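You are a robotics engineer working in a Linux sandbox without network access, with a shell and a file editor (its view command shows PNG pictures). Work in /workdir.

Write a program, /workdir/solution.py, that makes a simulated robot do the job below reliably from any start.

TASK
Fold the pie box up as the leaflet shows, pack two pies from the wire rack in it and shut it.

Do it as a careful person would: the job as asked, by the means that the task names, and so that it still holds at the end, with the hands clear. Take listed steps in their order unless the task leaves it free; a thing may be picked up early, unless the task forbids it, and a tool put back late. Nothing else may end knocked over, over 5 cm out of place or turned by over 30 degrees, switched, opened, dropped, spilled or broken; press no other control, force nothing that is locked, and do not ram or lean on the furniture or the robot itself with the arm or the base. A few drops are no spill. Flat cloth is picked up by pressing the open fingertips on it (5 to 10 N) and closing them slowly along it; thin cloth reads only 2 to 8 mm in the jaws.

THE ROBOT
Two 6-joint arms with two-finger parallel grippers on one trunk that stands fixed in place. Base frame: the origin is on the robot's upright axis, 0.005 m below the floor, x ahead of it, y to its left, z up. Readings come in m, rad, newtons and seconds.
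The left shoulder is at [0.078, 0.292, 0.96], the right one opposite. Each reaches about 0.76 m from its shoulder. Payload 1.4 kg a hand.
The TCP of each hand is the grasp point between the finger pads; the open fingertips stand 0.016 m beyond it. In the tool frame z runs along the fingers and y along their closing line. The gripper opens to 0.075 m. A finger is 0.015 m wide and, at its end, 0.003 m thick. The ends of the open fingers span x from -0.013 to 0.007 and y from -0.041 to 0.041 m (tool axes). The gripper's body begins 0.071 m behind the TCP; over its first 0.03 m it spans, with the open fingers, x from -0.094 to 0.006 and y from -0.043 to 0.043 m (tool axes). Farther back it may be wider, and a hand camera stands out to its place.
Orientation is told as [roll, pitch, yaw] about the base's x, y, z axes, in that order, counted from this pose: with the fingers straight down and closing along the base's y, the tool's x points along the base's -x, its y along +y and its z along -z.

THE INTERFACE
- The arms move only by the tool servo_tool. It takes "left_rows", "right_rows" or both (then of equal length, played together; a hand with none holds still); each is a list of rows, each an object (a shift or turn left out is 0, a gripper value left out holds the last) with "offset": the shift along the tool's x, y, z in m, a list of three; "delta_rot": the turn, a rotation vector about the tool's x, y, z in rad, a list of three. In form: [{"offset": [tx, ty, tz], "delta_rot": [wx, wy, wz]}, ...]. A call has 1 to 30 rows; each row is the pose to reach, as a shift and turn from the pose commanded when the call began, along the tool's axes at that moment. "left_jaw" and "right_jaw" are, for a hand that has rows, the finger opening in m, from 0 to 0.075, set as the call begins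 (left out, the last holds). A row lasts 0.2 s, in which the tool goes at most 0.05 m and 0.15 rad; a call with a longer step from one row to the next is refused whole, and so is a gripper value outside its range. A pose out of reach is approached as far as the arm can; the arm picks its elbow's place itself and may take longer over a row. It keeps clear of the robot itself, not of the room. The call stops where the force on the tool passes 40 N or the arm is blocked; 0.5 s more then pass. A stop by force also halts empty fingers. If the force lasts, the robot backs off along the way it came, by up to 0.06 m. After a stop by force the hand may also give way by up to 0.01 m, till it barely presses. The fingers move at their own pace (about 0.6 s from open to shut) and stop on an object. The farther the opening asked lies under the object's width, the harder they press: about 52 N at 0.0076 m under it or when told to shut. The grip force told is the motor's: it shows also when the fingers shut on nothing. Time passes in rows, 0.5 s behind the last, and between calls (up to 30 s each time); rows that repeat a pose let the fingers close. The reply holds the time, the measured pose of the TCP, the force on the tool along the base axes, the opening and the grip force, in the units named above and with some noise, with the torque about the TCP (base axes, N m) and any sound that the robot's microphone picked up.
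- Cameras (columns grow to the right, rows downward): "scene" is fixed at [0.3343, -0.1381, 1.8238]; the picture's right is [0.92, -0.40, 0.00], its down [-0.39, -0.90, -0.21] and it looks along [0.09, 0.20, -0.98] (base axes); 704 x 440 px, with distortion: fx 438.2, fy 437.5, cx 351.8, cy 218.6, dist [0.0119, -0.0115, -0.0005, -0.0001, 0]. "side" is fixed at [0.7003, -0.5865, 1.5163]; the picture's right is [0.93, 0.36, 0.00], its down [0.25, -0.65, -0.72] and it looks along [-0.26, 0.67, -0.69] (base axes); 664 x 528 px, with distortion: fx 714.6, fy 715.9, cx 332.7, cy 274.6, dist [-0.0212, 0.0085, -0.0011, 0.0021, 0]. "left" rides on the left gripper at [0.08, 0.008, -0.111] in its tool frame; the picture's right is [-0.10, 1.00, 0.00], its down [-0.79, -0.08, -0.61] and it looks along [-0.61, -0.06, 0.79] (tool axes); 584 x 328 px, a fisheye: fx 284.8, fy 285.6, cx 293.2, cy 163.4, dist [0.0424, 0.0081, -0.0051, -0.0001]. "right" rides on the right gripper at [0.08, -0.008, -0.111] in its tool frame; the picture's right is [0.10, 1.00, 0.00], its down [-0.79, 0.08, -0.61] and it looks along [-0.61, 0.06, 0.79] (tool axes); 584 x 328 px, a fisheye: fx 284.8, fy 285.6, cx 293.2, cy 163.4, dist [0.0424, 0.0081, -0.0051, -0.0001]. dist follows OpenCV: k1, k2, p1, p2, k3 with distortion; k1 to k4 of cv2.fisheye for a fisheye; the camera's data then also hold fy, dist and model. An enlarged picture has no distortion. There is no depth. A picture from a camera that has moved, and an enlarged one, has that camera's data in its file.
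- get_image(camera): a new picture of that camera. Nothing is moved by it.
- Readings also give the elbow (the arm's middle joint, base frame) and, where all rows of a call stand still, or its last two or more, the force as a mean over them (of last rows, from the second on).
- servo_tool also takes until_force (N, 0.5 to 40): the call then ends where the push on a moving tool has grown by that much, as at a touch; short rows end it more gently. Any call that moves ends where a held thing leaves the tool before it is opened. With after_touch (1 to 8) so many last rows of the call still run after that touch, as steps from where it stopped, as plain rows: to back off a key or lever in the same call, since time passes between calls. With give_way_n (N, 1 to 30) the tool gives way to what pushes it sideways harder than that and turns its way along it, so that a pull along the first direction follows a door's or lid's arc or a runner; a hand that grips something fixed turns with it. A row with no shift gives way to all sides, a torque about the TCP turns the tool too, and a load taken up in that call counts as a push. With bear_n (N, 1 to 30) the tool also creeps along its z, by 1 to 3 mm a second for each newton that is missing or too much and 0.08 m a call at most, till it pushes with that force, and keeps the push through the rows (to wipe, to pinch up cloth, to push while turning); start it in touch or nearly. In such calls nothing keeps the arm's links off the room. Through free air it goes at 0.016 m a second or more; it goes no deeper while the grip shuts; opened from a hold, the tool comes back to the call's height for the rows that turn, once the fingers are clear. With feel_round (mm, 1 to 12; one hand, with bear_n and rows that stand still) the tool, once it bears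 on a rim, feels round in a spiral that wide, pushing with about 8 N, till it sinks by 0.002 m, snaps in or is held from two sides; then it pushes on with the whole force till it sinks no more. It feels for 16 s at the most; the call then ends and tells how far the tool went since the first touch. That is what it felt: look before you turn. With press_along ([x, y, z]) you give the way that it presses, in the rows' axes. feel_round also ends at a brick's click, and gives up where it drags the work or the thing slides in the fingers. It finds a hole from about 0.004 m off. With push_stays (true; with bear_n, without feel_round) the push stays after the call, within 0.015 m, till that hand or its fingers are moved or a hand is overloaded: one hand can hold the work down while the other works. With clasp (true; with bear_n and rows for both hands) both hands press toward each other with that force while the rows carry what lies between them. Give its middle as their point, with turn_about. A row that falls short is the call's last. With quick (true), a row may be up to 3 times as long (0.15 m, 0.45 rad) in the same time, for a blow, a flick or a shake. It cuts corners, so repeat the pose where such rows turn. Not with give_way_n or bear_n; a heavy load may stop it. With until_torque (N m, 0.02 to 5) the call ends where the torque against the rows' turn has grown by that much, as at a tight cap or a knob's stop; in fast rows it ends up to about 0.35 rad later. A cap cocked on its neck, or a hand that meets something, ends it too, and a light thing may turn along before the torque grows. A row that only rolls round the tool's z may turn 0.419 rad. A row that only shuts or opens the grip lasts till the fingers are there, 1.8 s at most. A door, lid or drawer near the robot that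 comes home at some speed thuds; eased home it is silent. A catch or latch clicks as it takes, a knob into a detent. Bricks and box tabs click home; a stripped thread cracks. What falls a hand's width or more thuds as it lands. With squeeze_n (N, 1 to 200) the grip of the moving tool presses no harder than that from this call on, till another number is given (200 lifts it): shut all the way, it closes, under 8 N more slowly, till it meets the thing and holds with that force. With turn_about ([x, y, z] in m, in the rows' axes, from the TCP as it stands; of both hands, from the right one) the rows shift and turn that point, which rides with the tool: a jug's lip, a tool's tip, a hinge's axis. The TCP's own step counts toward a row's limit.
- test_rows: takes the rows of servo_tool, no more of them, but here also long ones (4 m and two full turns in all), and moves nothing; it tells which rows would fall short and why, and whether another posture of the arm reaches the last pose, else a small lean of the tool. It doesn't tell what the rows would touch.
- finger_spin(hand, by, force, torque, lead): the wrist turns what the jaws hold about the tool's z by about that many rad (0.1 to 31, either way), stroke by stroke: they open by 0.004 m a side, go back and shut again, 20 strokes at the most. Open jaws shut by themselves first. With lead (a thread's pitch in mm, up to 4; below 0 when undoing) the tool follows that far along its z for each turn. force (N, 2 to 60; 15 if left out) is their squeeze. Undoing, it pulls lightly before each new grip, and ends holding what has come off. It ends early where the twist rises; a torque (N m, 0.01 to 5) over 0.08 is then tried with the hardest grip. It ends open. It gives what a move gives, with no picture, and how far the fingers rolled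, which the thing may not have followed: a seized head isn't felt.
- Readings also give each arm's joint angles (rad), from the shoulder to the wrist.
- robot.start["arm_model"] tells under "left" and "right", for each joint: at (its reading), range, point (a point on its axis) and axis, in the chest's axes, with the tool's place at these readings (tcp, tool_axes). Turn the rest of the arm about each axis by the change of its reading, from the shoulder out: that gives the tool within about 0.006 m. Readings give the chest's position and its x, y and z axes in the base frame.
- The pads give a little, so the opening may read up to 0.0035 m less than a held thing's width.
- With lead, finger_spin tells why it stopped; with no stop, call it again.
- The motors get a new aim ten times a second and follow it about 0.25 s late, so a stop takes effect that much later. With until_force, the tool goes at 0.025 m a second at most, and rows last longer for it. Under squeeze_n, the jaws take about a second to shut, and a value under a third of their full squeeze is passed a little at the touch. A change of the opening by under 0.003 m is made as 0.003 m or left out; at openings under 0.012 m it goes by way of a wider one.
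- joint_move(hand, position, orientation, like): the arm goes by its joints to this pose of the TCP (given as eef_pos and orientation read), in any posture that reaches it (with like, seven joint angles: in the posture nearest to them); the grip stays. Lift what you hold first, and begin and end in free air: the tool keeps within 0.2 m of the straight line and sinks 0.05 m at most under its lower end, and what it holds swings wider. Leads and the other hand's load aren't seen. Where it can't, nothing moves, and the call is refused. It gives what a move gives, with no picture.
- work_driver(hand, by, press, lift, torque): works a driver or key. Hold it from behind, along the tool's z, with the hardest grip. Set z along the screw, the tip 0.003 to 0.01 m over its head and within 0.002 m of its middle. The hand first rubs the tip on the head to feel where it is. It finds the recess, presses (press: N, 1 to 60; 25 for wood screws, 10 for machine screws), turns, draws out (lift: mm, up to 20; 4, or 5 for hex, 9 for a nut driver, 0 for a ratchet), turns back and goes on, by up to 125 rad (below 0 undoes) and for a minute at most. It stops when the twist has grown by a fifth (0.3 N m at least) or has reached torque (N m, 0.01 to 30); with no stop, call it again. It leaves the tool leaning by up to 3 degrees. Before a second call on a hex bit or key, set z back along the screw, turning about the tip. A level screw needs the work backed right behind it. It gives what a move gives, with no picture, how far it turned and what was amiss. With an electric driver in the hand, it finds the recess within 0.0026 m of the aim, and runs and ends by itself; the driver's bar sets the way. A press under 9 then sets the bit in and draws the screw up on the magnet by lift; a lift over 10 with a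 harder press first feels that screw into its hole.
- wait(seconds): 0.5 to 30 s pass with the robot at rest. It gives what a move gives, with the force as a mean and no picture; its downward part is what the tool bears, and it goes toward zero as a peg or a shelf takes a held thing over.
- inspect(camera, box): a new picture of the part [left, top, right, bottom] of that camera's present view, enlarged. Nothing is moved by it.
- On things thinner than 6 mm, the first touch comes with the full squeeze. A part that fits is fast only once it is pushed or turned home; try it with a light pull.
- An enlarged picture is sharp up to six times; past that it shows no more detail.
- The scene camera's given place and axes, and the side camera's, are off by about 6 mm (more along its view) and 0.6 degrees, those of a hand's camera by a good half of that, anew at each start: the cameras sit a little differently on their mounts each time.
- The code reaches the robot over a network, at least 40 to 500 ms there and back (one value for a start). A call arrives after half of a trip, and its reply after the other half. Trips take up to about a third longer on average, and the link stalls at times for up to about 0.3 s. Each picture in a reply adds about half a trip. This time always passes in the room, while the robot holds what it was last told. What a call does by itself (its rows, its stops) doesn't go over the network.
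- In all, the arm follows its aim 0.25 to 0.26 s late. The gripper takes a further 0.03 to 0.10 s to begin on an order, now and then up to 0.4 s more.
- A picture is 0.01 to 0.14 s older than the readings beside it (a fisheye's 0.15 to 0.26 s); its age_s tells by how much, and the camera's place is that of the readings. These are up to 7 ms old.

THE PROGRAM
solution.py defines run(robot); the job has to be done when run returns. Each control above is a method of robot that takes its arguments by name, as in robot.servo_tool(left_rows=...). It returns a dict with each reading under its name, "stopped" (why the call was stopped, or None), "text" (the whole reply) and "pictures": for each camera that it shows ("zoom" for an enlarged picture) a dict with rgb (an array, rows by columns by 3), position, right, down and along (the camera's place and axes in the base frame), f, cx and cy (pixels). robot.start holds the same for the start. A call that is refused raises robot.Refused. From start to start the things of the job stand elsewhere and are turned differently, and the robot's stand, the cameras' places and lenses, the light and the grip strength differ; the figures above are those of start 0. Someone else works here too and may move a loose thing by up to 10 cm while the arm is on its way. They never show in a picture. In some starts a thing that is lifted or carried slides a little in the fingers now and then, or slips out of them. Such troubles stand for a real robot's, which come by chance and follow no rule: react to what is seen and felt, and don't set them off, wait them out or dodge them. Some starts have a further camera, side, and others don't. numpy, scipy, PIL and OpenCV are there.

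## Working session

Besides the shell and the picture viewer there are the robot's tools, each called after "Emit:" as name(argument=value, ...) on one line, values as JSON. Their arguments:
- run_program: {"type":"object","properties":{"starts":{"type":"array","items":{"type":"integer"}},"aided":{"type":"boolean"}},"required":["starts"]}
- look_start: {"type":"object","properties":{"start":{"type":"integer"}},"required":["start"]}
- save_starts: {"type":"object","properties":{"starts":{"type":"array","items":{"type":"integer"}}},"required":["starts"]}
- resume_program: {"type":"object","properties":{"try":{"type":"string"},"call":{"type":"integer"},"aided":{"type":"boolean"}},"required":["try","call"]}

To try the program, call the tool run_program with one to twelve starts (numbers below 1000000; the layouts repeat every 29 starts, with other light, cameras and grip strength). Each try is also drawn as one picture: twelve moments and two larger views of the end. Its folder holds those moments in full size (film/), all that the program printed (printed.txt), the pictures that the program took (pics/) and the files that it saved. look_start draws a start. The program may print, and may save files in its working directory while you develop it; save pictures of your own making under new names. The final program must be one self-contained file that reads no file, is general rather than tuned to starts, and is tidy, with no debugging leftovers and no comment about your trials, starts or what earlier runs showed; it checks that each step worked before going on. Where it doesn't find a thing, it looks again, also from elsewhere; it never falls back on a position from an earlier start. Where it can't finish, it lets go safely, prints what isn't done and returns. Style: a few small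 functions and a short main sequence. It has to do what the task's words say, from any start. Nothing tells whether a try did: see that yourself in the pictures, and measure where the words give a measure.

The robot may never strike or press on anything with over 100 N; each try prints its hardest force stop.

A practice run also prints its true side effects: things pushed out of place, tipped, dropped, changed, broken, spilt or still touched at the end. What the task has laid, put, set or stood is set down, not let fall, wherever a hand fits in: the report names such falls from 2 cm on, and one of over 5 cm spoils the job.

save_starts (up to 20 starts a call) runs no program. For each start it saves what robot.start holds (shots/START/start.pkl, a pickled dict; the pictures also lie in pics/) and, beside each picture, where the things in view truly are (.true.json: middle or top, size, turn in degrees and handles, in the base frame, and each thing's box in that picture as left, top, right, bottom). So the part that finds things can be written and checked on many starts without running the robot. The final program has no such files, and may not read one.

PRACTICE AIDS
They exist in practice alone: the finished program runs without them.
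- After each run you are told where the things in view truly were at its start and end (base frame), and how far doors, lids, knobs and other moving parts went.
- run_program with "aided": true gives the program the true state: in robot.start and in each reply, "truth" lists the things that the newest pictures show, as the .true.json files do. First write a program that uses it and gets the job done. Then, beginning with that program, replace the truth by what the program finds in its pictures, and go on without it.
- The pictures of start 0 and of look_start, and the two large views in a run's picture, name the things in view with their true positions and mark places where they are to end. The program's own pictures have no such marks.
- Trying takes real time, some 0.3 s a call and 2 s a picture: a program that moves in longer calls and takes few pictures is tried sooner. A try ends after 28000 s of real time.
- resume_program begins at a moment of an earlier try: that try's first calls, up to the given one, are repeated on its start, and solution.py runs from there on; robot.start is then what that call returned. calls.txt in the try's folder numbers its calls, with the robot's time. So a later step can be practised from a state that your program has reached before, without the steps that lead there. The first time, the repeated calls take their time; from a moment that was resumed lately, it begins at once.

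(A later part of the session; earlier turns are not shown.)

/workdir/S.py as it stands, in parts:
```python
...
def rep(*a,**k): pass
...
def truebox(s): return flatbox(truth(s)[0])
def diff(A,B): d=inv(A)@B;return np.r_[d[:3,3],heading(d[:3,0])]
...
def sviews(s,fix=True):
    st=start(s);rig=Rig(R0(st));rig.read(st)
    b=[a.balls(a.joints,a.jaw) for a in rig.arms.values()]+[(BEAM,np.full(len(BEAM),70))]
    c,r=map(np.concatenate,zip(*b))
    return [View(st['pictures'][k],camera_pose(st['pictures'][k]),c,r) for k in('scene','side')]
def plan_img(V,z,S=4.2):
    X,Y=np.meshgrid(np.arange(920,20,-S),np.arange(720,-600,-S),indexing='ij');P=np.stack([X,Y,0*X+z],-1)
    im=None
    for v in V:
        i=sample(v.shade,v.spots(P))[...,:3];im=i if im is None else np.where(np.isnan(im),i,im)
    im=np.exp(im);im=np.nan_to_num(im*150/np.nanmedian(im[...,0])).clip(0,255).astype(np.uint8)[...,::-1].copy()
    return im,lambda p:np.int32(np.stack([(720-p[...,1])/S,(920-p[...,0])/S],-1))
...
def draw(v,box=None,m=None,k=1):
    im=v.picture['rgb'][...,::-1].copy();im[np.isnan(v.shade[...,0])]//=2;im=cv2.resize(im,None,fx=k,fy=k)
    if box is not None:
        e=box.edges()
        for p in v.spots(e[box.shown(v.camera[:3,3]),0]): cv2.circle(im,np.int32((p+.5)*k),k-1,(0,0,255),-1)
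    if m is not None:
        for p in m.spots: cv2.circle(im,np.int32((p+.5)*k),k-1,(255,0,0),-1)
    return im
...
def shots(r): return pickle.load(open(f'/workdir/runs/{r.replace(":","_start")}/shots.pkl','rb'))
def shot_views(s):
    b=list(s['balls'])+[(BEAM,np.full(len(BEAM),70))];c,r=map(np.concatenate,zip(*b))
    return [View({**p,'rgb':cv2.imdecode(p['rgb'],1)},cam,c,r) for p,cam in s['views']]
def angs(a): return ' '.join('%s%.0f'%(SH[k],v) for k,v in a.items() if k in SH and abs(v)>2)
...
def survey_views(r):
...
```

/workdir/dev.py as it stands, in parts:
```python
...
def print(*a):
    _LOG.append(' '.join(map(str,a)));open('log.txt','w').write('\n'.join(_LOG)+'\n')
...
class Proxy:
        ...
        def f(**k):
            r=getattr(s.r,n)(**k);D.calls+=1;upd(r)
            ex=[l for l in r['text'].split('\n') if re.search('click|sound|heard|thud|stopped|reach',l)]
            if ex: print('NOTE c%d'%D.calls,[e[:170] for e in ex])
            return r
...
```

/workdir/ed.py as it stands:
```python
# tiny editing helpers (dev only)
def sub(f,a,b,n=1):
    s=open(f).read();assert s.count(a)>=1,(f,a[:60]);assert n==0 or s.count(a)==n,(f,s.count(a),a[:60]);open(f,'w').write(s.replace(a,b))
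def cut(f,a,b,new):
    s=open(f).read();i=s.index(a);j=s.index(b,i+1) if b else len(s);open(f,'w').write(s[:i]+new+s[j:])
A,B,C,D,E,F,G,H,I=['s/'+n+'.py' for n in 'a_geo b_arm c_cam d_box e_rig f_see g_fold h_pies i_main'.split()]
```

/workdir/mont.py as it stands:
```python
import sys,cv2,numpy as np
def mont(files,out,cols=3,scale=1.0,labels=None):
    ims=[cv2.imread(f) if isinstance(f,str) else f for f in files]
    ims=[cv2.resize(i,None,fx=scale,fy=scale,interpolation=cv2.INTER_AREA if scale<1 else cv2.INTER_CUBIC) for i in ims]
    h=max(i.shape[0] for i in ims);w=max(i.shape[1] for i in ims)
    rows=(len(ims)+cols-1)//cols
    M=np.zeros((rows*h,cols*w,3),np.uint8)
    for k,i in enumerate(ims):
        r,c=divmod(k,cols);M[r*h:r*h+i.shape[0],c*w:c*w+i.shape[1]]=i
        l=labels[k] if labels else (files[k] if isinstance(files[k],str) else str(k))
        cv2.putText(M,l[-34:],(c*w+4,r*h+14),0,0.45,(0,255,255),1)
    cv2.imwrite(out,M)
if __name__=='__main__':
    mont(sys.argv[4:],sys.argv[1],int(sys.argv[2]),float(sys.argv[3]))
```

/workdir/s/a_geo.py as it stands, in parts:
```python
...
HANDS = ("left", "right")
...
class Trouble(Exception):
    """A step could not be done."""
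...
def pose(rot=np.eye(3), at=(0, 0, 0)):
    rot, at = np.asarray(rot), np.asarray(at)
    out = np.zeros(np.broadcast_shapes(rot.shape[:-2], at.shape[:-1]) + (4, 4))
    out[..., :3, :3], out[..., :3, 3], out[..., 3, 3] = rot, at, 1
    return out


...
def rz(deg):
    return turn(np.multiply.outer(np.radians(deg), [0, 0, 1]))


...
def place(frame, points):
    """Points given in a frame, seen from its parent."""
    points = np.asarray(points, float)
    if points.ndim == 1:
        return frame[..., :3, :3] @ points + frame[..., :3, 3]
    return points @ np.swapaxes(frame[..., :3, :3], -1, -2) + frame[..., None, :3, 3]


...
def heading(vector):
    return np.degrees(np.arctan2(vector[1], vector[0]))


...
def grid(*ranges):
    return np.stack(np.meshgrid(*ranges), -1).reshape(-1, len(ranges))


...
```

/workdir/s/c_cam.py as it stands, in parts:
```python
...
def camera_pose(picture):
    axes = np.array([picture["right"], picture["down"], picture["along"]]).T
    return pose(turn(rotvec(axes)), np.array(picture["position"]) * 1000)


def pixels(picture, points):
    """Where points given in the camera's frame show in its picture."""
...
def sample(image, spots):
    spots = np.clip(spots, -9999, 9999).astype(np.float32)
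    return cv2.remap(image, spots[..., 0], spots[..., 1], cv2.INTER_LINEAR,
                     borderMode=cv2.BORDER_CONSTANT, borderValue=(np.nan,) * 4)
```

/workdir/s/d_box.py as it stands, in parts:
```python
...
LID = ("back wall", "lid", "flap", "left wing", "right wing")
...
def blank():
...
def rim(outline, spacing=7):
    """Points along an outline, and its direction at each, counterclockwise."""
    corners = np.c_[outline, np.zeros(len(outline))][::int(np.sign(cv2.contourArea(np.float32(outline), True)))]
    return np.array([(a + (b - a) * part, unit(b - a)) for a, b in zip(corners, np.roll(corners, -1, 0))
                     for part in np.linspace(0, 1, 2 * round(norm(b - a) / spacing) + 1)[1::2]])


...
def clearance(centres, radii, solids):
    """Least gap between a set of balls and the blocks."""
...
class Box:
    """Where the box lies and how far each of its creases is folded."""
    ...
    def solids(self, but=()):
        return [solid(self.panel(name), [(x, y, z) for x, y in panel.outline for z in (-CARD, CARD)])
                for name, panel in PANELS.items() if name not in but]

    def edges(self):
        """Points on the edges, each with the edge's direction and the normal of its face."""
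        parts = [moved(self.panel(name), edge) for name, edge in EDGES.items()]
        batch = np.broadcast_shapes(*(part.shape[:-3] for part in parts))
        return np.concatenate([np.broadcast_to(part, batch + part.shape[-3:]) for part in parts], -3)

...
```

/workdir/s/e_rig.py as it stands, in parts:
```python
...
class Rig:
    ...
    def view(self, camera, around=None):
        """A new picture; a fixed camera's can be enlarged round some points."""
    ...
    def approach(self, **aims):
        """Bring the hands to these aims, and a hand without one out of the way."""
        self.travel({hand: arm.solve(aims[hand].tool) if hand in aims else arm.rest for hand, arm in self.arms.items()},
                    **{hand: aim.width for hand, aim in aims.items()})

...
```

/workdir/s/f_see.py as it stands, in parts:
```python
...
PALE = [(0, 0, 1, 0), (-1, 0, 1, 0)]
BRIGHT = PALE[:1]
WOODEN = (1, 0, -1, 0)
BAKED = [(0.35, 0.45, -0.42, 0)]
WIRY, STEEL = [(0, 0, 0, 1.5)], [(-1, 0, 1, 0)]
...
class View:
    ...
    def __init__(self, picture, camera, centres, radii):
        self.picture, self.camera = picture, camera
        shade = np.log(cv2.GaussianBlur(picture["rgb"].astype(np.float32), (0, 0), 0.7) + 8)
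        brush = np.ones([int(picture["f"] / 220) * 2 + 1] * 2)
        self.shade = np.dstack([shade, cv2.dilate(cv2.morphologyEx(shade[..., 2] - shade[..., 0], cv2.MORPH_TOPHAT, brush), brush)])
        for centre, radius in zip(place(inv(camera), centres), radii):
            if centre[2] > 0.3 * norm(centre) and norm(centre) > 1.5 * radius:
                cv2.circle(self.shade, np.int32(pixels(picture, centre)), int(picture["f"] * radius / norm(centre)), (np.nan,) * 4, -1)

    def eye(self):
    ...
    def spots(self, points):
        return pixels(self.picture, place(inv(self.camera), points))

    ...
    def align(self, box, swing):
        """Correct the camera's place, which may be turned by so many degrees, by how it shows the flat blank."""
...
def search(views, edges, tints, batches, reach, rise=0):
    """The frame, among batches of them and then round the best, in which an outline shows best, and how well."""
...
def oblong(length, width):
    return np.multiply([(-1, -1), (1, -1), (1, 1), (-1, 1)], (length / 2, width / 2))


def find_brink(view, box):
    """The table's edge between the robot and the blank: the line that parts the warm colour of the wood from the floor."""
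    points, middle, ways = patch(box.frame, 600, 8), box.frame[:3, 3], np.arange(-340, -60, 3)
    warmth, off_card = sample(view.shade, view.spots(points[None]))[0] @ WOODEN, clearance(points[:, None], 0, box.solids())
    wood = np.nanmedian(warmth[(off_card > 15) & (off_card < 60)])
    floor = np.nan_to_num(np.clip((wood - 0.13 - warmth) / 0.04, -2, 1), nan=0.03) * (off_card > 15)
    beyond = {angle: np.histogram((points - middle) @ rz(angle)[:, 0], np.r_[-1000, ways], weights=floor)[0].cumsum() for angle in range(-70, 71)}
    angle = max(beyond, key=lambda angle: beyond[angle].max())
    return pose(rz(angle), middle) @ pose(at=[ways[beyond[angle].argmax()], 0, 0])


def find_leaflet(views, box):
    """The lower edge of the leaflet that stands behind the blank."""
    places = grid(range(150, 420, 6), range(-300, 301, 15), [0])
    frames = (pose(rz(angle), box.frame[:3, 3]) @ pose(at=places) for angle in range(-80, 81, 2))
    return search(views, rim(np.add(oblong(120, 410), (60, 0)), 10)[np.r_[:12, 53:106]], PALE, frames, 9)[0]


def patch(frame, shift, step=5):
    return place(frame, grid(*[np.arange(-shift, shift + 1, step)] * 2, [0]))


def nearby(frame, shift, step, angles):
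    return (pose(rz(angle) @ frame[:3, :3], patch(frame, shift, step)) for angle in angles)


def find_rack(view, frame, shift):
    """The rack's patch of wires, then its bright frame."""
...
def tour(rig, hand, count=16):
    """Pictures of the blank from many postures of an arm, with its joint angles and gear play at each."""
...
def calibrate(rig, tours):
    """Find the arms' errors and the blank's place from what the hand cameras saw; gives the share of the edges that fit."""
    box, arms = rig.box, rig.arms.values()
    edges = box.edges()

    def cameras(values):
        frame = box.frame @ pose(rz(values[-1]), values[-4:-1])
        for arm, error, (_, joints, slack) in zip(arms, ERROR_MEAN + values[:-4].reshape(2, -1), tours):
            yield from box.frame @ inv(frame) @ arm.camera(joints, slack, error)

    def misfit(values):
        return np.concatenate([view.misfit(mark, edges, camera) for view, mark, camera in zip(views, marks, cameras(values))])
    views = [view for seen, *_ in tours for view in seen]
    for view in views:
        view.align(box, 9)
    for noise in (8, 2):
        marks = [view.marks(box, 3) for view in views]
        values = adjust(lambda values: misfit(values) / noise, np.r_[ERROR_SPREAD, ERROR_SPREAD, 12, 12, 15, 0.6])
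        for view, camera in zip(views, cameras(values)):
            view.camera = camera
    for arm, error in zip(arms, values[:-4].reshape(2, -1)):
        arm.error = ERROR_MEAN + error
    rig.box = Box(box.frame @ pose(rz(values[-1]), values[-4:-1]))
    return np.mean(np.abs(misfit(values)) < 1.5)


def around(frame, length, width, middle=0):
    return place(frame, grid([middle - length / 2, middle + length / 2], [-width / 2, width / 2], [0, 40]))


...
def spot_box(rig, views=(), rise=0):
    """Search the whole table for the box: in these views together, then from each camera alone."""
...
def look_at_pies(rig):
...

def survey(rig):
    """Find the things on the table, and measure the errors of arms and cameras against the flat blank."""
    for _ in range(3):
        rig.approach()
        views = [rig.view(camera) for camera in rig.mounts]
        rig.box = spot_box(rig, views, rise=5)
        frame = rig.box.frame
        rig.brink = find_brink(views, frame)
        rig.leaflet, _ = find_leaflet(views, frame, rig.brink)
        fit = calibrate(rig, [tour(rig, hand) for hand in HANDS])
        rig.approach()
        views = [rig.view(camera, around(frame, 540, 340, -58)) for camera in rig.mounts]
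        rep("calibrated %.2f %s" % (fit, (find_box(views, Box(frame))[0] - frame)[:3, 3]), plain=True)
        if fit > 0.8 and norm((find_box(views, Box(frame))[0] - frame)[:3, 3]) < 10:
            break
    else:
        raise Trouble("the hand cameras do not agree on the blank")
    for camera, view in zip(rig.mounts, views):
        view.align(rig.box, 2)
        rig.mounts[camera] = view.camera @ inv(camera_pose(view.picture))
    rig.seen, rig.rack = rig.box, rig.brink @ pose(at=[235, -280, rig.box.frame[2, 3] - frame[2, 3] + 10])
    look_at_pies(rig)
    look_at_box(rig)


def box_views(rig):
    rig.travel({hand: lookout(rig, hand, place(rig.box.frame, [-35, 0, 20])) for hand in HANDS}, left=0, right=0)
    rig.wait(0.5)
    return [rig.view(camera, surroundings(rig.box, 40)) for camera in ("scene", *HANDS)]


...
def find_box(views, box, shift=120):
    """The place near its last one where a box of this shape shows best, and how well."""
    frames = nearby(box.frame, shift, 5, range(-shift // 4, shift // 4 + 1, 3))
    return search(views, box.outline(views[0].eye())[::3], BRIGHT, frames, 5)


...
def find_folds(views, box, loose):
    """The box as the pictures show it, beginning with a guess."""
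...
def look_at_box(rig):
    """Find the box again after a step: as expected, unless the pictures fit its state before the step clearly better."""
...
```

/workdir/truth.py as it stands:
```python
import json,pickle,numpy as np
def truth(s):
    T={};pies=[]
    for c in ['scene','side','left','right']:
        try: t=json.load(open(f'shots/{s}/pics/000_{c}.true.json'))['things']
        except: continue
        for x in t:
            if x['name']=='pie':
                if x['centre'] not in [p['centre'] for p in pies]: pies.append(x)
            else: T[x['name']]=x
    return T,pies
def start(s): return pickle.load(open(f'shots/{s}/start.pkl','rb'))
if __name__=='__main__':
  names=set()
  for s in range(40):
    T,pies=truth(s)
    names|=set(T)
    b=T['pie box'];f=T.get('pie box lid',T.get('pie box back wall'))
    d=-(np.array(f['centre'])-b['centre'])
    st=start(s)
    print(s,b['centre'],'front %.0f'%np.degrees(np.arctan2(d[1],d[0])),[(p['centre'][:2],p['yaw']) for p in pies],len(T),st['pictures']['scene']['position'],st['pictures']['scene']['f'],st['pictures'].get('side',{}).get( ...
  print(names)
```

View /workdir/v/p.jpg

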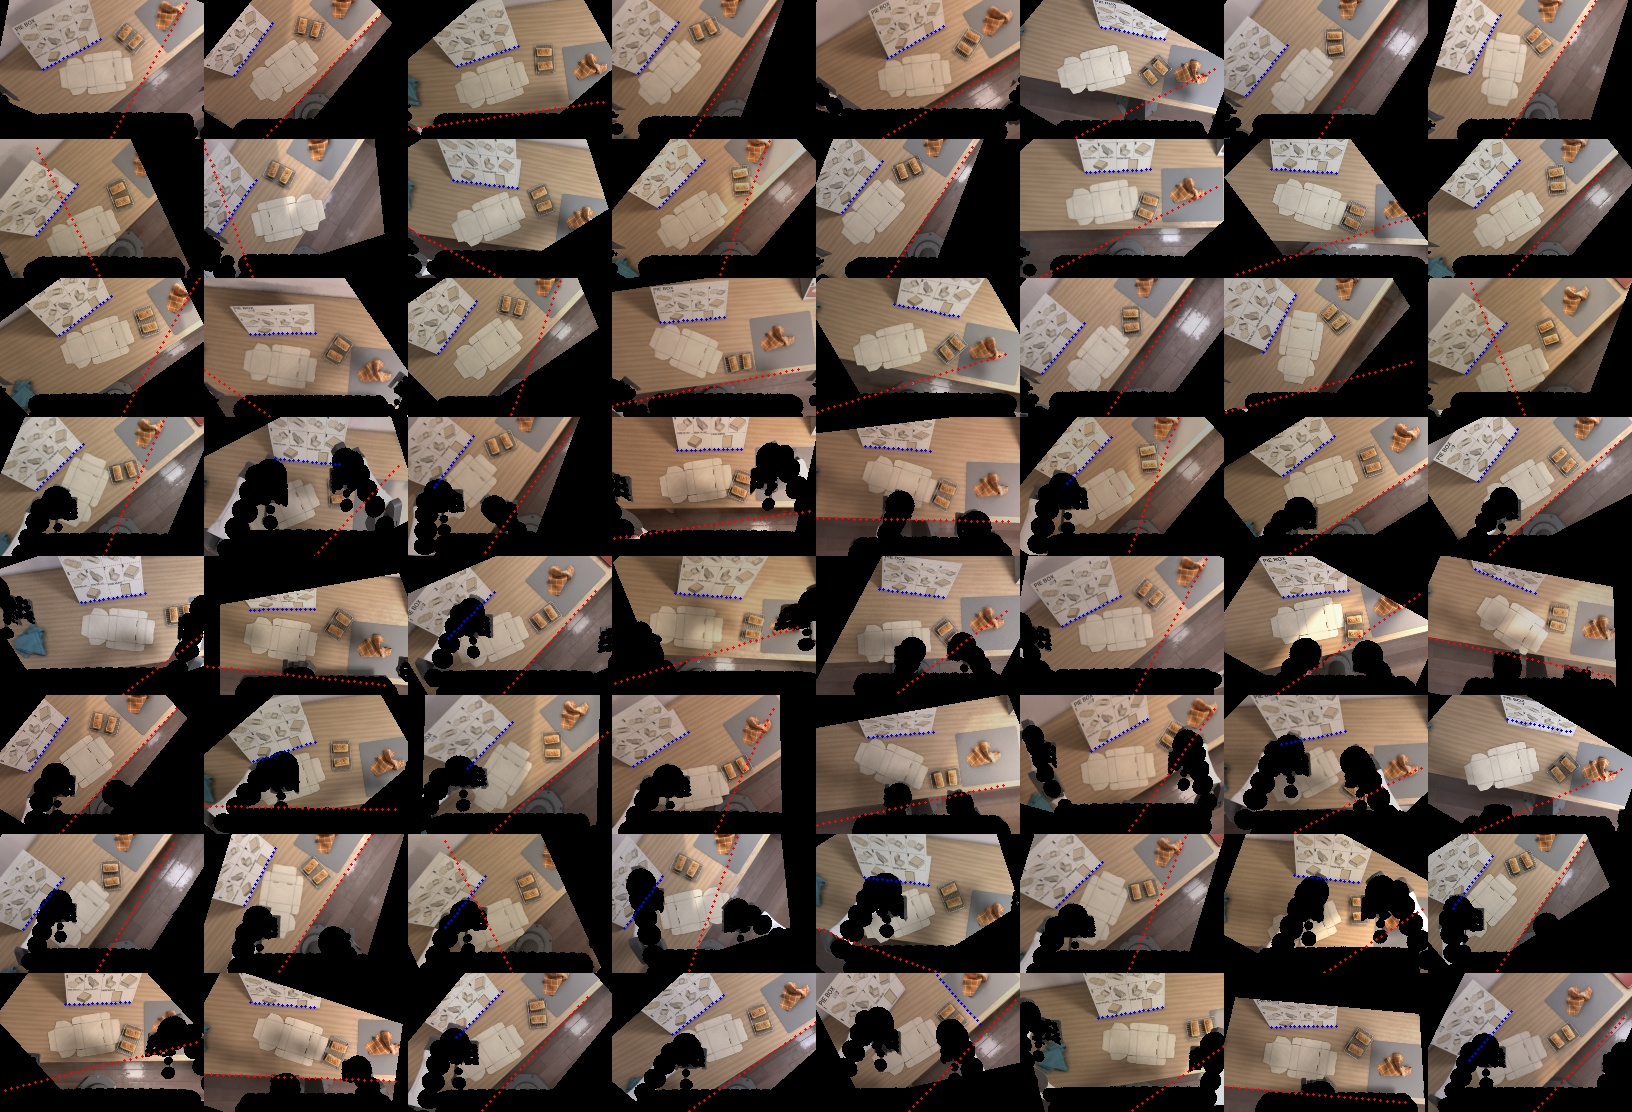

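```bash
cd /workdir && python3 - <<'E'
from ed import *
cut(F,'def find_brink','def find_leaflet',
'''def find_brink(view, box, leaflet):
    """The table's edge, which the leaflet faces: the line that parts the wood from the darker floor."""
    facing = pose(leaflet[:3, :3], box.frame[:3, 3])
    points, ways = grid(range(-400, 200, 6), range(-600, 600, 12), [0]), np.arange(-300, -60, 3)
    light = sample(view.shade, view.spots(place(facing, points)[None]))[0, :, 1]
    off_card = clearance(place(facing, points)[:, None], 0, box.solids())
    wood = np.nanmedian(light[(off_card > 15) & (off_card < 60)])
    floor = np.nan_to_num(np.clip((wood - 0.3 - light) / 0.08, -1, 1), nan=0.03) * (off_card > 15)
    beyond = {angle: np.histogram(points @ rz(angle)[:, 0], np.r_[-999, ways], weights=floor)[0].cumsum() for angle in range(-14, 15)}
    angle = max(beyond, key=lambda angle: beyond[angle].max())
    return facing @ pose(rz(angle)) @ pose(at=[ways[beyond[angle].argmax()], 0, 0])


''')
sub(F,'WOODEN = (1, 0, -1, 0)\n','')
E
cat > x.py <<'E'
import S
from S import *
from multiprocessing import Pool
def load(r):
    if isinstance(r,str): rig,V,T=survey_views(r);F=rig.box.frame
    else: V=sviews(r);F=truebox(r)
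    return r,V[0],F,find_leaflet(V,Box(F))
def one(a):
    r,v,F,l=a;b=find_brink(v,Box(F),l);k=inv(b)@l
    im,px=plan_img([v],F[2,3],6.5)
    for p in px(place(b,grid([0],range(-650,650,40),[0]))): cv2.circle(im,p,1,(0,0,255),-1)
    return '%s(%.0f %.0f)'%(str(r).split(':')[-1],k[0,3],heading(k[:,0])),im
R=[f[5:-7].replace('_start',':') for f in sorted(glob.glob('runs/079_start*/ck.pkl')+glob.glob('runs/082_start*/ck.pkl'))]+list(range(40))
if not os.path.exists('v/br.pkl'): pickle.dump(Pool(2).map(load,R),open('v/br.pkl','wb'))
o=list(map(one,pickle.load(open('v/br.pkl','rb'))));print(' '.join(a for a,_ in o));I=[i for _,i in o]
cv2.imwrite('v/p.jpg',np.vstack([np.hstack(I[i:i+8]) for i in range(0,64,8)]))
E
time timeout 550 python3 x.py
```

```text
079:21 [0, 0] 13(461 14) 16(458 14) 17(399 9) 2(451 -3) 21(379 -2) 23(409 -0) 24(395 -2) 25(466 14) 26(401 7) 27(538 14) 28(375 1) 5(535 14) 118(456 11) 119(458 14) 120(461 10) 121(396 3) 122(478 14) 125(399 2) 132(441 8) 136(447 8) 139(410 0) 140(394 -2) 141(447 6) 142(399 8) 0(420 14) 1(450 -6) 2(439 -2) 3(372 2) 4(470 2) 5(434 14) 6(477 14) 7(446 13) 8(455 -1) 9(382 1) 10(465 14) 11(443 14) 12(489 -0) 13(463 14) 14(390 14) 15(443 -10) 16(463 14) 17(383 13) 18(427 5) 19(466 -2) 20(473 5) 21(532 14) 22(463 14) 23(443 11) 24(397 -2) 25(467 14) 26(388 8) 27(441 14) 28(395 2) 29(420 6) 30(355 14) 31(461 13) 32(473 14) 33(388 14) 34(393 4) 35(453 13) 36(452 12) 37(450 14) 38(411 3) 39(465 5)
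real	2m33.484s
user	4m13.452s
sys	0m44.545s
```

View /workdir/v/p.jpg

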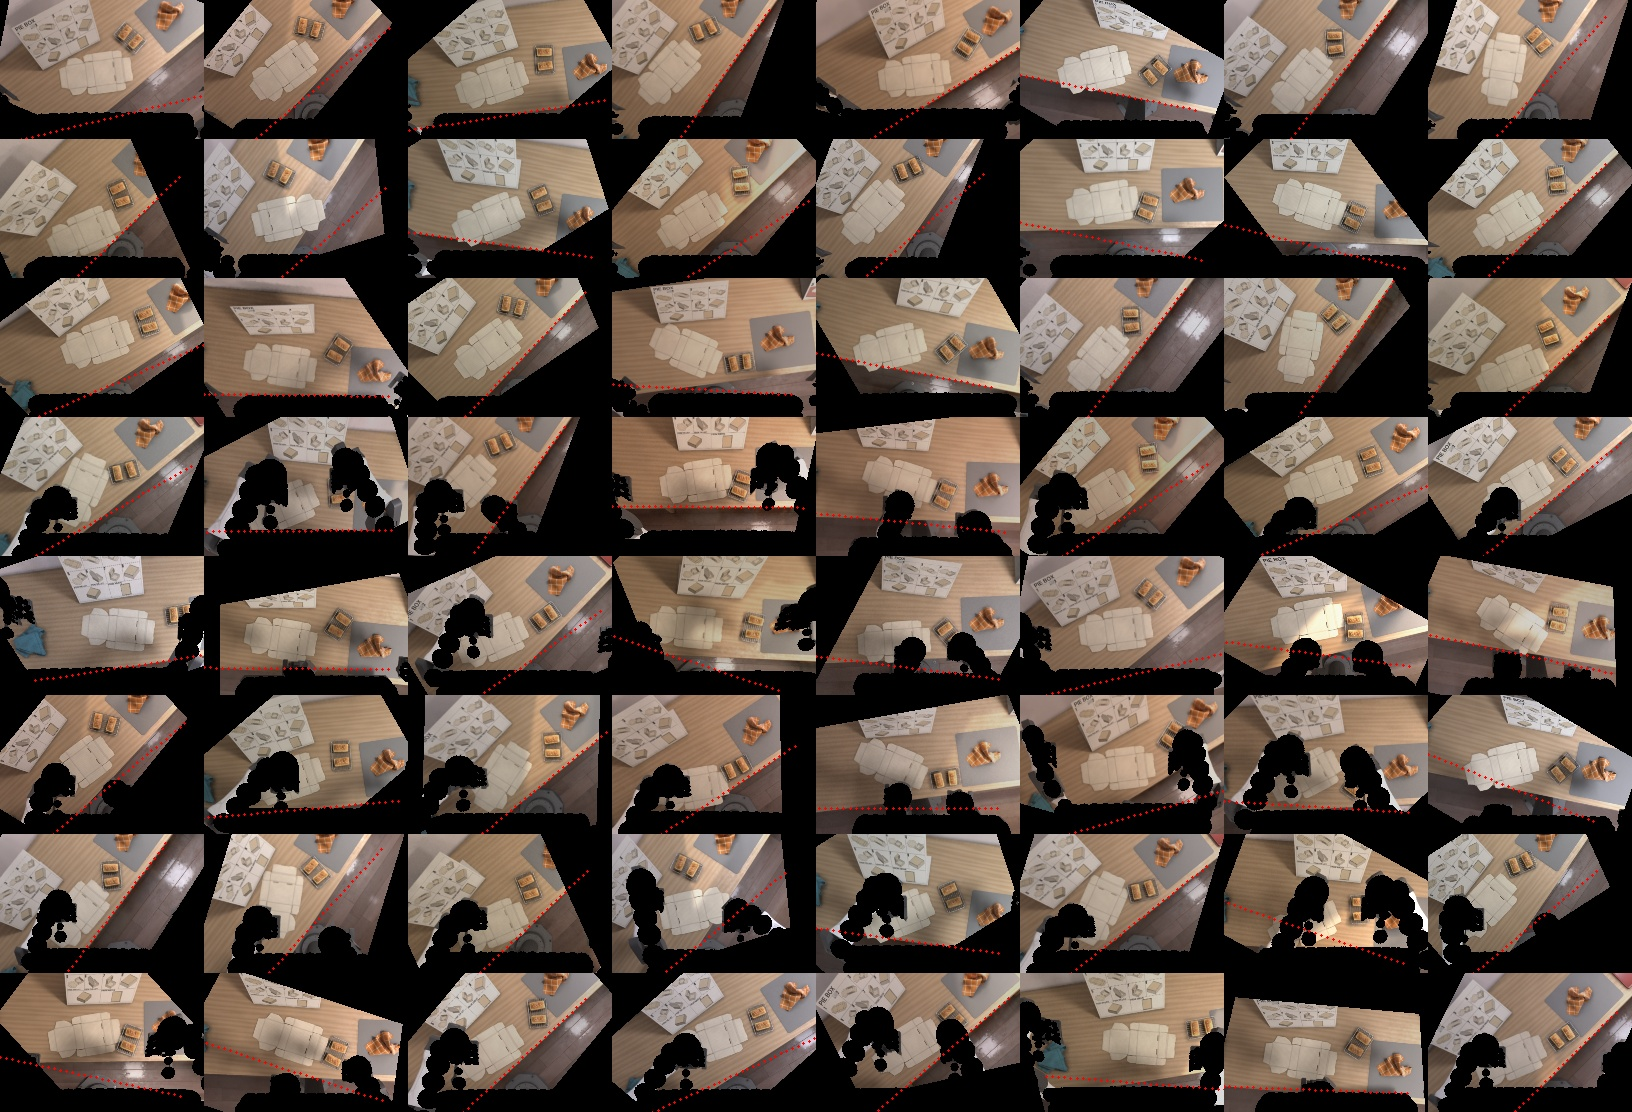

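```bash
cd /workdir && python3 - <<'E'
from ed import *
cut(F,'def find_brink','def patch(',
'''def find_leaflet(views, box):
    """The lower edge of the leaflet that stands behind the blank."""
    places = grid(range(150, 420, 6), range(-300, 301, 15), [0])
    frames = (pose(rz(angle), box.frame[:3, 3]) @ pose(at=places) for angle in range(-70, 71, 2))
    return search(views, rim(np.add(oblong(120, 410), (60, 0)), 10)[np.r_[:12, 53:106]], PALE, frames, 9)[0]


def find_brink(views, box, leaflet):
    """The table's edge between the robot and the blank; the leaflet faces it."""
    edge = np.array([((0, y, 0), (0, -1, 0)) for y in np.linspace(-650, 650, 100)])
    lines = (pose(rz(angle) @ leaflet[:3, :3], box.frame[:3, 3]) @ pose(at=grid(range(-280, -70, 4), [0], [0])) for angle in range(-12, 13))
    brink, _ = search(views, edge, WOODEN, lines, 20)
    return brink @ pose(at=place(inv(brink), box.frame[:3, 3]) * [0, 1, 0])


''')
sub(F,'BAKED =','WOODEN = [(0.35, 0, 0, 0)]\nBAKED =')
E
cat > x.py <<'E'
import S
from S import *
def one(a):
    r,v,F,l=a;b=find_brink([v],Box(F),l);k=inv(b)@l
    V=survey_views(r)[1] if isinstance(r,str) else sviews(r);d=inv(b)@find_brink(V,Box(F),l)
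    im,px=plan_img([v],F[2,3],6.5)
    for p in px(place(b,grid([0],range(-650,650,40),[0]))): cv2.circle(im,p,1,(0,0,255),-1)
    return '%s(%.0f %.0f%s)'%(str(r).split(':')[-1],k[0,3],heading(k[:,0]),' !%.0f %.0f'%(d[0,3],heading(d[:,0])) if abs(d[0,3])+5*abs(heading(d[:,0]))>14 else ''),im
o=list(map(one,pickle.load(open('v/br.pkl','rb'))));print(' '.join(a for a,_ in o));I=[i for _,i in o]
cv2.imwrite('v/p.jpg',np.vstack([np.hstack(I[i:i+8]) for i in range(0,64,8)]))
E
time timeout 550 python3 x.py
```

```text
079:21 [0, 0] 13(425 -12) 16(447 7) 17(298 2) 2(453 -3) 21(377 -1) 23(408 -0) 24(399 -2) 25(442 6) 26(398 7) 27(458 -3) 28(376 0) 5(394 3) 118(447 -3) 119(373 1) 120(452 -2) 121(394 4) 122(459 5) 125(391 1) 132(440 7) 136(423 -3) 139(410 -1) 140(395 -2) 141(445 6) 142(405 7) 0(414 5) 1(631 12 !157 14) 2(443 -2) 3(378 2) 4(455 -2) 5(400 3) 6(462 4) 7(448 12) 8(447 -0) 9(383 1) 10(481 3) 11(391 -2) 12(433 -10) 13(431 -12) 14(407 -7) 15(435 -12) 16(443 8) 17(305 2 !-91 -9) 18(421 5) 19(480 -4) 20(424 -3) 21(388 -1) 22(472 8) 23(441 0) 24(404 -3) 25(447 5) 26(393 7) 27(448 -4) 28(391 2) 29(419 6) 30(362 -12 !-72 -5) 31(449 -2) 32(376 1 !-15 1) 33(463 -2) 34(394 4) 35(451 5) 36(452 11) 37(450 1 !-23 1) 38(395 2) 39(471 4)
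real	0m21.510s
user	0m19.478s
sys	0m1.479s
```

View /workdir/v/p.jpg

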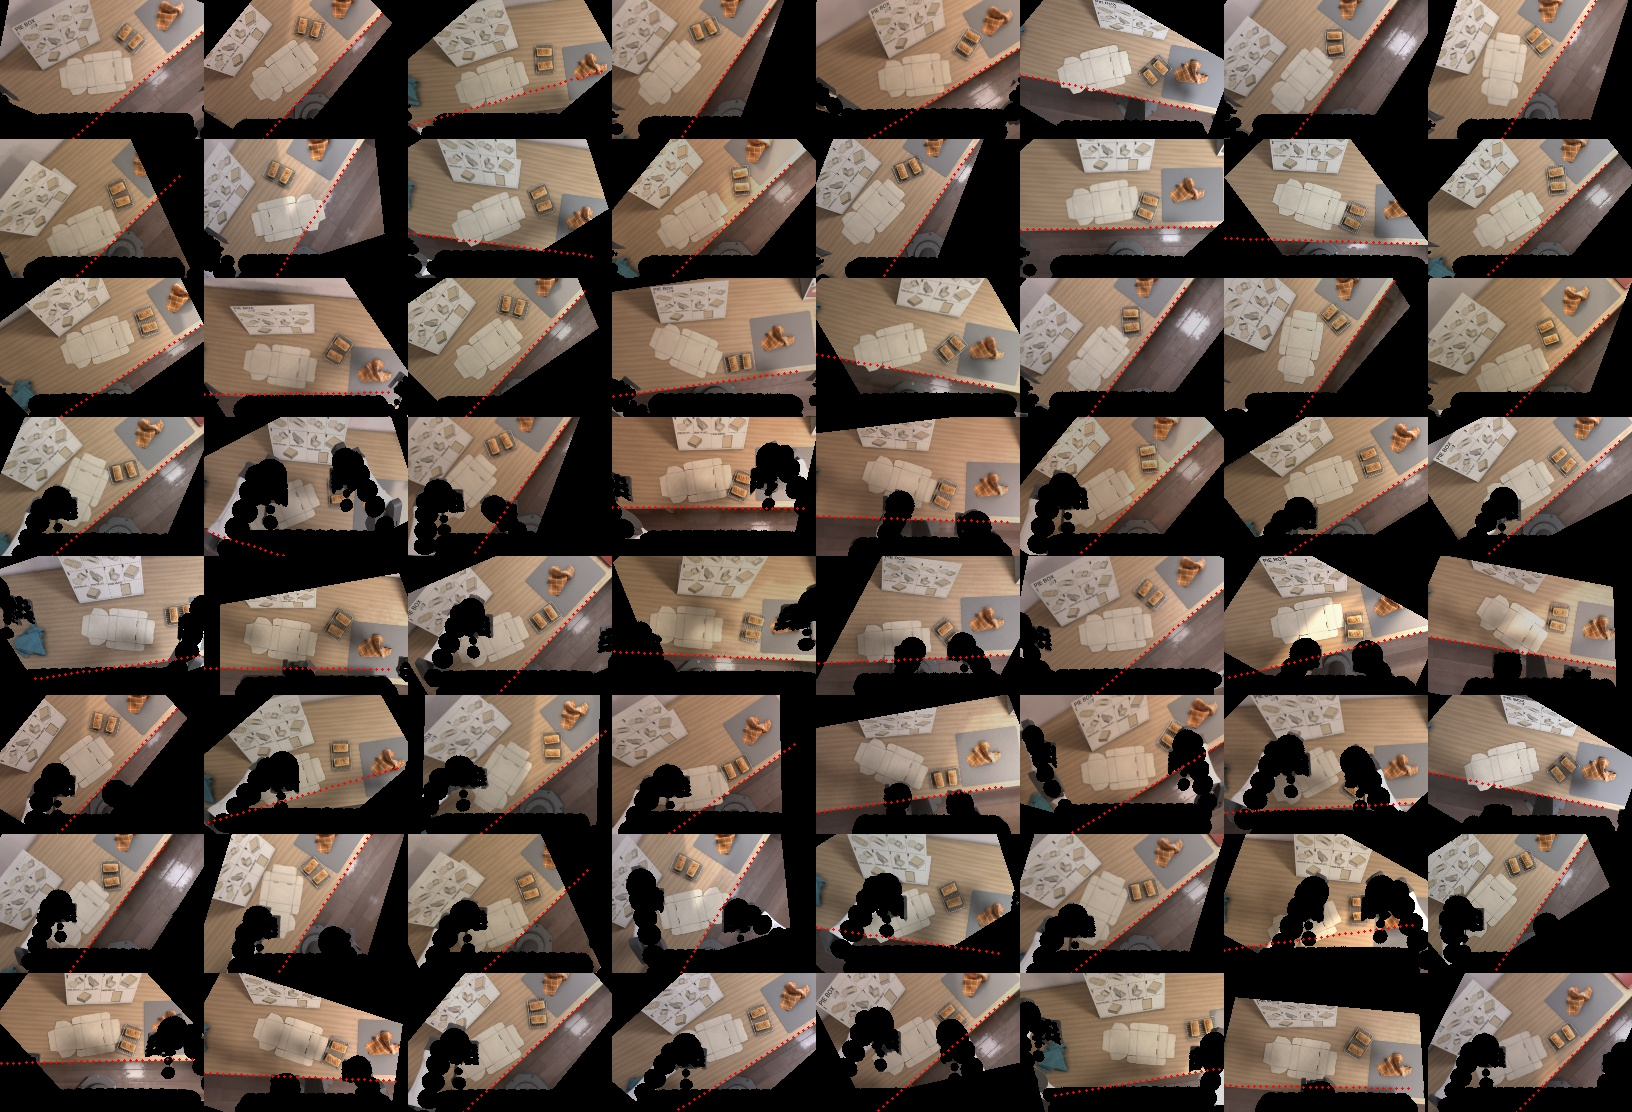

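```bash
cd /workdir && python3 - <<'E'
from ed import *
sub(F,'''        for centre, radius in zip(place(inv(camera), centres), radii):
            if centre[2] > 0.3 * norm(centre) and norm(centre) > 1.5 * radius:
                cv2.circle(self.shade, np.int32(pixels(picture, centre)), int(picture["f"] * radius / norm(centre)), (np.nan,) * 4, -1)
''','''        self.blot(centres, radii)

    def blot(self, centres, radii):
        for centre, radius in zip(place(inv(self.camera), centres), np.broadcast_to(radii, len(centres))):
            if centre[2] > 0.3 * norm(centre) and norm(centre) > 1.5 * radius:
                size = int(self.picture["f"] * radius / norm(centre))
                cv2.circle(self.shade, np.int32(pixels(self.picture, centre)), size, (np.nan,) * 4, -1)
''')
sub(F,'''    edge = np.array([((0, y, 0)''','''    for view in views:
        view.blot(box.edges()[:, 0], 26)
    edge = np.array([((0, y, 0)''')
sub(F,'range(-12, 13)','range(-16, 17)')
cut(F,'def survey(rig):','def box_views','''def look_round(rig):
    views = [rig.view(camera) for camera in rig.mounts]
    rig.leaflet = find_leaflet(views, rig.box)
    rig.brink = find_brink(views, rig.box, rig.leaflet)


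def survey(rig):
    """Find the things on the table, and measure the errors of arms and cameras against the flat blank."""
    for _ in range(3):
        rig.approach()
        rig.box = spot_box(rig, [rig.view(camera) for camera in rig.mounts], rise=5)
        frame = rig.box.frame
        look_round(rig)
        fit = calibrate(rig, [tour(rig, hand) for hand in HANDS])
        rig.approach()
        views = [rig.view(camera, around(frame, 540, 340, -58)) for camera in rig.mounts]
        rep("calibrated %.2f %s" % (fit, (find_box(views, Box(frame))[0] - frame)[:3, 3]), plain=True)
        if fit > 0.8 and norm((find_box(views, Box(frame))[0] - frame)[:3, 3]) < 10:
            break
    else:
        raise Trouble("the hand cameras do not agree on the blank")
    for camera, view in zip(rig.mounts, views):
        view.align(rig.box, 2)
        rig.mounts[camera] = view.camera @ inv(camera_pose(view.picture))
    look_round(rig)
    rep("brink %s leaflet %s" % tuple(np.r_[f[:2, 3], heading(f[:, 0])].round() for f in (rig.brink, inv(rig.brink) @ rig.leaflet)), plain=True)
    rig.seen, rig.rack = rig.box, rig.brink @ pose(at=[235, -280, 10])
    look_at_pies(rig)
    look_at_box(rig)


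''')
E
time timeout 550 python3 x.py; cat trk.py; cat s/d_box.py | sed -n 40,135p
```

```text
079:21 [0, 0] 13(425 -12) 16(447 7) 17(384 11) 2(453 -3) 21(383 -2) 23(409 -0) 24(401 -2) 25(442 6) 26(401 7) 27(453 -2) 28(374 1) 5(401 3) 118(447 -3) 119(376 1) 120(452 -2) 121(402 3) 122(459 5) 125(393 -0) 132(438 8) 136(422 -3) 139(406 -0) 140(399 -3) 141(445 6) 142(408 8) 0(420 4) 1(631 12 !46 4) 2(443 -2) 3(378 1) 4(455 -2) 5(406 3) 6(462 4) 7(446 12) 8(447 -0) 9(381 1) 10(481 3) 11(392 -2) 12(430 -10) 13(431 -12) 14(407 -7) 15(436 -13) 16(443 7) 17(377 14 !-12 3) 18(422 5) 19(474 -3) 20(424 -3) 21(392 -2) 22(472 8) 23(438 0) 24(404 -3) 25(447 5) 26(394 8 !-11 2) 27(449 -3) 28(392 2) 29(420 6) 30(462 -0 !21 4) 31(449 -2) 32(376 1 !-15 1) 33(463 -2) 34(399 4) 35(451 5) 36(452 12) 37(450 1 !-23 1) 38(395 2) 39(471 4)
from S import *
from multiprocessing import Pool
def test(a):
    r,*idx=a.split('#');idx=eval(idx[0]) if idx else None
    last=None;O=[]
    for i,s in enumerate(shots(r)):
        if s['tilt']>5: break
        T,A=s['true'];g=Box(**s['guess']);prev=last or g;last=Box(T,A)
        if idx is not None and i not in idx: continue
        t=time.time();V=shot_views(s);V=[V[0]]+V[-2:]
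        locked=A['wall top']>85 and A['inner wall']>80 and A['front wall']>85
        if locked: g,prev=(x.folded(dict.fromkeys(FRONT+SIDES+EARS[:2],90)) for x in(g,prev))
        o='%s#%d'%(r,i)
        for x in g,prev:
            b,q=find_folds(V,Box(g.frame,x.angles),LID if locked else list(PANELS)[1:])
            o+=' |%.0f e%.0f '%(sum(map(sum,q)),norm(diff(T,b.frame)[:2]))+' '.join('%s%.0f>%.0f'%(SH[k],A[k],b.angles[k]) for k in A if abs(A[k]-b.angles[k])>(3 if k in SIDES else 5))
        O.append(o+' t%.0f'%(time.time()-t))
    return O
if __name__=='__main__':
    for O in Pool(2).imap(test,sys.argv[1:]): print('\n'.join(O),flush=True)


def panel_edges(name):
    """Points on the rim of a panel's faces, each with the crease that has to be folded to make it an edge, if any."""
    for point, along in rim(PANELS[name].outline):
        out = np.cross(along, [0, 0, 1])
        joined = [one for one, panel in PANELS.items()
                  if cv2.pointPolygonTest(np.float32(panel.outline), (point + 1.5 * out)[:2], False) >= 0]
        if not joined:
            yield from (((point + [0, 0, face * CARD], along * face, [0, 0, face]), None) for face in (1, -1))
        else:
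            yield (point + out - [0, 0, CARD], -along, [0, 0, -1]), name if joined[0] == PANELS[name].parent else joined[0]


PANELS = blank()
EDGES = {name: np.array([edge for edge, _ in panel_edges(name)]) for name in PANELS}
CREASES = np.array([crease for name in PANELS for _, crease in panel_edges(name)])


def solid(frame, corners):
    """The upright block round points of a frame: the way into its own frame, and its half sizes."""
    low, high = np.min(corners, 0), np.max(corners, 0)
    return inv(frame @ pose(at=(low + high) / 2)), (high - low) / 2


def clearance(centres, radii, solids):
    """Least gap between a set of balls and the blocks."""
    gaps = []
    for inward, half in solids:
        beyond = np.abs(place(inward, centres)) - half
        gaps.append((norm(np.maximum(beyond, 0), axis=-1) + np.minimum(beyond.max(-1), 0) - radii).min(-1))
    return np.min(gaps, 0)


class Box:
    """Where the box lies and how far each of its creases is folded."""

    def __init__(self, frame, angles={}):
        self.frame = frame
        self.angles = {**dict.fromkeys(PANELS, 0.0), **angles}

    def folded(self, angles, part=1):
        """The same box with some creases taken that part of the way to new angles."""
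        return Box(self.frame, {name: now + part * (angles.get(name, now) - now) for name, now in self.angles.items()})

    def hinge(self, name):
        """A frame on the panel's crease: x along the unfolded panel, z toward the side it folds to."""
        panel = PANELS[name]
        return self.panel(panel.parent) @ pose(rz(panel.outward), [*panel.hinge, 0])

    def panel(self, name):
        """Takes the panel's points from the flat blank to where they are."""
        if name == "base":
            return self.frame
        panel = PANELS[name]
        return self.hinge(name) @ pose(ry(-self.angles[name])) @ inv(pose(rz(panel.outward), [*panel.hinge, 0]))

    def length(self, name):
        panel = PANELS[name]
        return (np.subtract(panel.outline, panel.hinge) @ [cos(panel.outward), sin(panel.outward)]).max()

    def holds(self, pie):
        """Whether a pie lies inside, along one of the sides."""
        (_, along, _, x), (*_, y) = (inv(self.frame) @ pie)[:2]
        return abs(along) > 0.95 and abs(x + 5) < 14 and abs(abs(y) - 35) < 14

    def corners(self, name, z=CARD):
        return place(self.panel(name), [(x, y, z) for x, y in PANELS[name].outline])

    def solids(self, but=()):
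        return [solid(self.panel(name), [(x, y, z) for x, y in panel.outline for z in (-CARD, CARD)])
                for name, panel in PANELS.items() if name not in but]

    def edges(self):
        """Points on the edges, each with the edge's direction and the normal of its face."""
        parts = [moved(self.panel(name), edge) for name, edge in EDGES.items()]
        batch = np.broadcast_shapes(*(part.shape[:-3] for part in parts))
        return np.concatenate([np.broadcast_to(part, batch + part.shape[-3:]) for part in parts], -3)

    def shown(self, eye, among=slice(None)):
        """Which edge points face an eye, with their face or their cut, and are hidden by no panel."""
        points, along, normals = np.moveaxis(self.edges()[..., among, :, :], -2, 0)
        sight, cut = unit(eye - points), np.equal(CREASES[among], None)
        sharp = np.isin(CREASES[among], [name for name, angle in self.angles.items() if np.max(angle) > 45])
        shown = (cut | sharp) & ((sight * normals).sum(-1) > 0) | cut & ((sight * np.cross(along, normals)).sum(-1) > 0.6)
        for inward, half in self.solids():
            near, far = place(inward, points), place(inward, eye[None])
            part = near[..., 2:] / (near[..., 2:] - far[..., 2:] + 1e-9)
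            shown = shown & ((part[..., 0] < 0) | (np.abs(near + part * (far - near)) > half).any(-1))
        return shown

    def outline(self, eye=(0, 0, 2000)):
        """The edge points that show from there, in the box's own frame."""
        return moved(inv(self.frame), self.edges()[self.shown(np.array(eye))])


real	0m26.791s
user	0m25.270s
sys	0m1.255s
```

```bash
cd /workdir && cat > errs.py <<'E'
import re,glob,sys
n=0
for f in sorted(sum((glob.glob(f'runs/{r}_start*/log.txt') for r in sys.argv[1:]),[])):
    i=-1;step=''
    for l in open(f):
        if l.startswith('=='): step=re.sub(r"[(),']| ck\d+",'',l[3:].strip())
        m=re.match(r'look ([\d.-]+) err\((-?\d+) (-?\d+) (-?\d+)(.*?)\)',l)
        if m:
            i+=1;n+=1
            big=[x for x in m[5].split() if abs(eval(re.sub('[A-Z]','',x).replace('>','-')))>9]
            if (big or max(abs(int(m[2])),abs(int(m[3])))>5) and abs(int(m[4]))<90: print(f[6:8]+':'+f.split('start')[1][:-8]+'#%d'%i,step,m[1],m[2],m[3],*big,end='; ')
print(n)
E
python3 errs.py 079 082
```

```text
79:13#39 shut_lid  0.50 0 1 FL85>60; 79:17#34 fold_in right wing 0.56 -2 0 LID-0>-13; 79:17#42 shut_lid  0.53 -2 0 FL85>70; 79:2#12 fold_in left front ear 0.47 0 -3 RS87>97; 79:2#18 roll_front  0.56 -1 0 WT81>65; 79:2#40 shut_lid  0.50 -2 0 FL84>70; 79:2#41 return_rack  0.50 -2 0 FL84>70; 79:2#42 return_rack  0.49 -2 1 FL84>70; 79:2#43 return_rack  0.49 -2 1 FL84>70; 79:23#22 roll_front  -0.05 -86 168 LB92>-6 FW90>54 WT81>-1 IW98>1 RF90>65; 79:24#19 roll_front  0.54 1 0 FW52>62 WT57>0 IW47>99; 79:24#20 square_side left side 0.56 0 0 FW52>62 WT57>1 IW47>98; 79:24#21 roll_front  0.56 0 0 FW52>62 WT57>-3 IW42>97; 79:24#22 roll_front  0.55 0 0 FW52>62 WT57>-3 IW43>90; 79:26#22 roll_front  0.56 -1 -1 WT80>68; 79:28#40 shut_lid  0.54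 -2 1 FL84>66; 79:5#20 roll_front  0.57 -1 0 WT81>69; 79:5#28 crease left wing 0.55 -2 -1 LID0>10; 82:118#11 crease right side 0.49 0 0 RS83>96; 82:119#23 roll_front  0.54 -1 0 LF90>2; 82:120#44 shut_lid  0.16 -28 3 BW51>61 FL27>87; 82:121#20 roll_front  0.55 -2 0 IW99>86; 82:121#44 shut_lid  0.46 -2 0 FL84>71; 82:122#38 shut_lid  0.53 -1 1 FL84>70; 82:125#44 shut_lid  0.52 -2 1 FL85>71; 82:132#38 shut_lid  0.41 -2 0 FL84>71; 82:136#41 shut_lid  0.42 0 1 FL84>62; 82:139#36 pack_pie  0.14 0 -47; 82:140#17 roll_front  0.59 -1 1 WT81>70 IW98>109; 82:140#39 shut_lid  0.49 -1 0 FL84>70; 82:141#42 shut_lid  0.45 0 0 FL84>71; 82:142#20 roll_front  0.58 -1 0 WT80>65; 82:142#33 fold_in right wing 0.48 -1 0 RW80>104; 82:142#35 pull_rack  0.49 -1 0 RW80>104; 966
```

```bash
cd /workdir && cat > x.py <<'E'
from S import *
I=[]
for r,i in (('082:142',33),('082:120',44)):
    s=shots(r)[i];T,A=s['true'];g=Box(**s['guess']);V=shot_views(s);print(s['call'],angs(g.angles),'|',angs(A))
    f=find_folds(V,g,LID);print(f.votes,f.clarity,angs(f.box.angles),diff(T,f.box.frame))
    f2=find_folds(V,Box(T,A),LID);print(f2.votes,f2.clarity,angs(f2.box.angles),diff(T,f2.box.frame))
    I.append(np.hstack([cv2.resize(d:=draw(v,f.box,k=2),(int(d.shape[1]*330/d.shape[0]),330),interpolation=cv2.INTER_AREA) for v in V]))
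w=max(i.shape[1] for i in I);cv2.imwrite('v/p.jpg',np.vstack([cv2.copyMakeBorder(i,0,0,0,w-i.shape[1],0) for i in I]))
E
python3 x.py; grep -n "^LID\|^FRONT\|^EARS\|^SIDES\|^WINGS" s/d_box.py; grep -B6 -A6 'look 0.14 err(0 -47' runs/082_start139/log.txt | cut -c1-140
```

```text
884 FW90 WT90 IW90 BW29 LID-5 LS90 LW90 LF90 LB93 RS90 RW76 RF90 RB91 | LS89 RS89 LF90 RF90 LB91 RB90 FW89 WT91 IW88 BW23 RW80 LW90
373.73690082761976 0.47543029736990877 FW90 WT90 IW90 BW28 LID-6 LS90 LW89 LF90 LB93 RS90 RW104 RF90 RB91 [-0.87 -0.27  0.   -0.07]
385.31207187440657 0.5117985475169038 FW89 WT91 IW88 BW23 LS89 LW90 LF90 LB91 RS89 RW104 RF90 RB90 [-0.85 -0.28  0.   -0.13]
1175 FW90 WT90 IW90 BW89 LID89 FL89 LS90 LW89 LF90 LB92 RS90 RW89 RF90 RB91 | LS89 RS90 LF90 RF90 LB88 FW89 WT90 IW89 BW51 LID55 LW90 RB90 FL27 RW90
117.68418634202744 0.17175760192333273 FW90 WT90 IW90 BW61 LID55 FL87 LS90 LW89 LF90 LB92 RS90 RW89 RF90 RB91 [-28.47   2.89   0.     1.46]
329.02806336084996 0.4955045877258635 FW89 WT90 IW89 BW53 LID54 FL25 LS89 LW89 LF90 LB88 RS90 RW89 RF90 RB90 [-1.52  0.85  0.    0.19]
6:SIDES = ("left side", "right side")
7:EARS = ("left front ear", "right front ear", "left back ear", "right back ear")
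8:FRONT = ("front wall", "wall top", "inner wall")
9:LID = ("back wall", "lid", "flap", "left wing", "right wing")
10:WINGS = LID[3:]
== pack_pie () ck977
way -1.1 None
plan 0.41 [r, 0.41, -90, 20, 1]
hover 0.98 0.01 -1 -2
pie 4.6 c986 [2 0 0] 0/0 | |e[1 2 3] w42 P[0 0 -1]
set c990 [2 0 0] 0/0 | |e[1 0 1] w42 P[0 0 0]
look 0.14 err(0 -47 -14) c998 [2 0 0] 0/0 |
spot 0.35
spot 0.36
look 0.47 err(-1 0 0) c1012 [10 41 0] 10/0 |
look 0.46 err(-1 0 0) c1018 [1 0 0] 0/0 |
rack 0.55
pie 0.93
```

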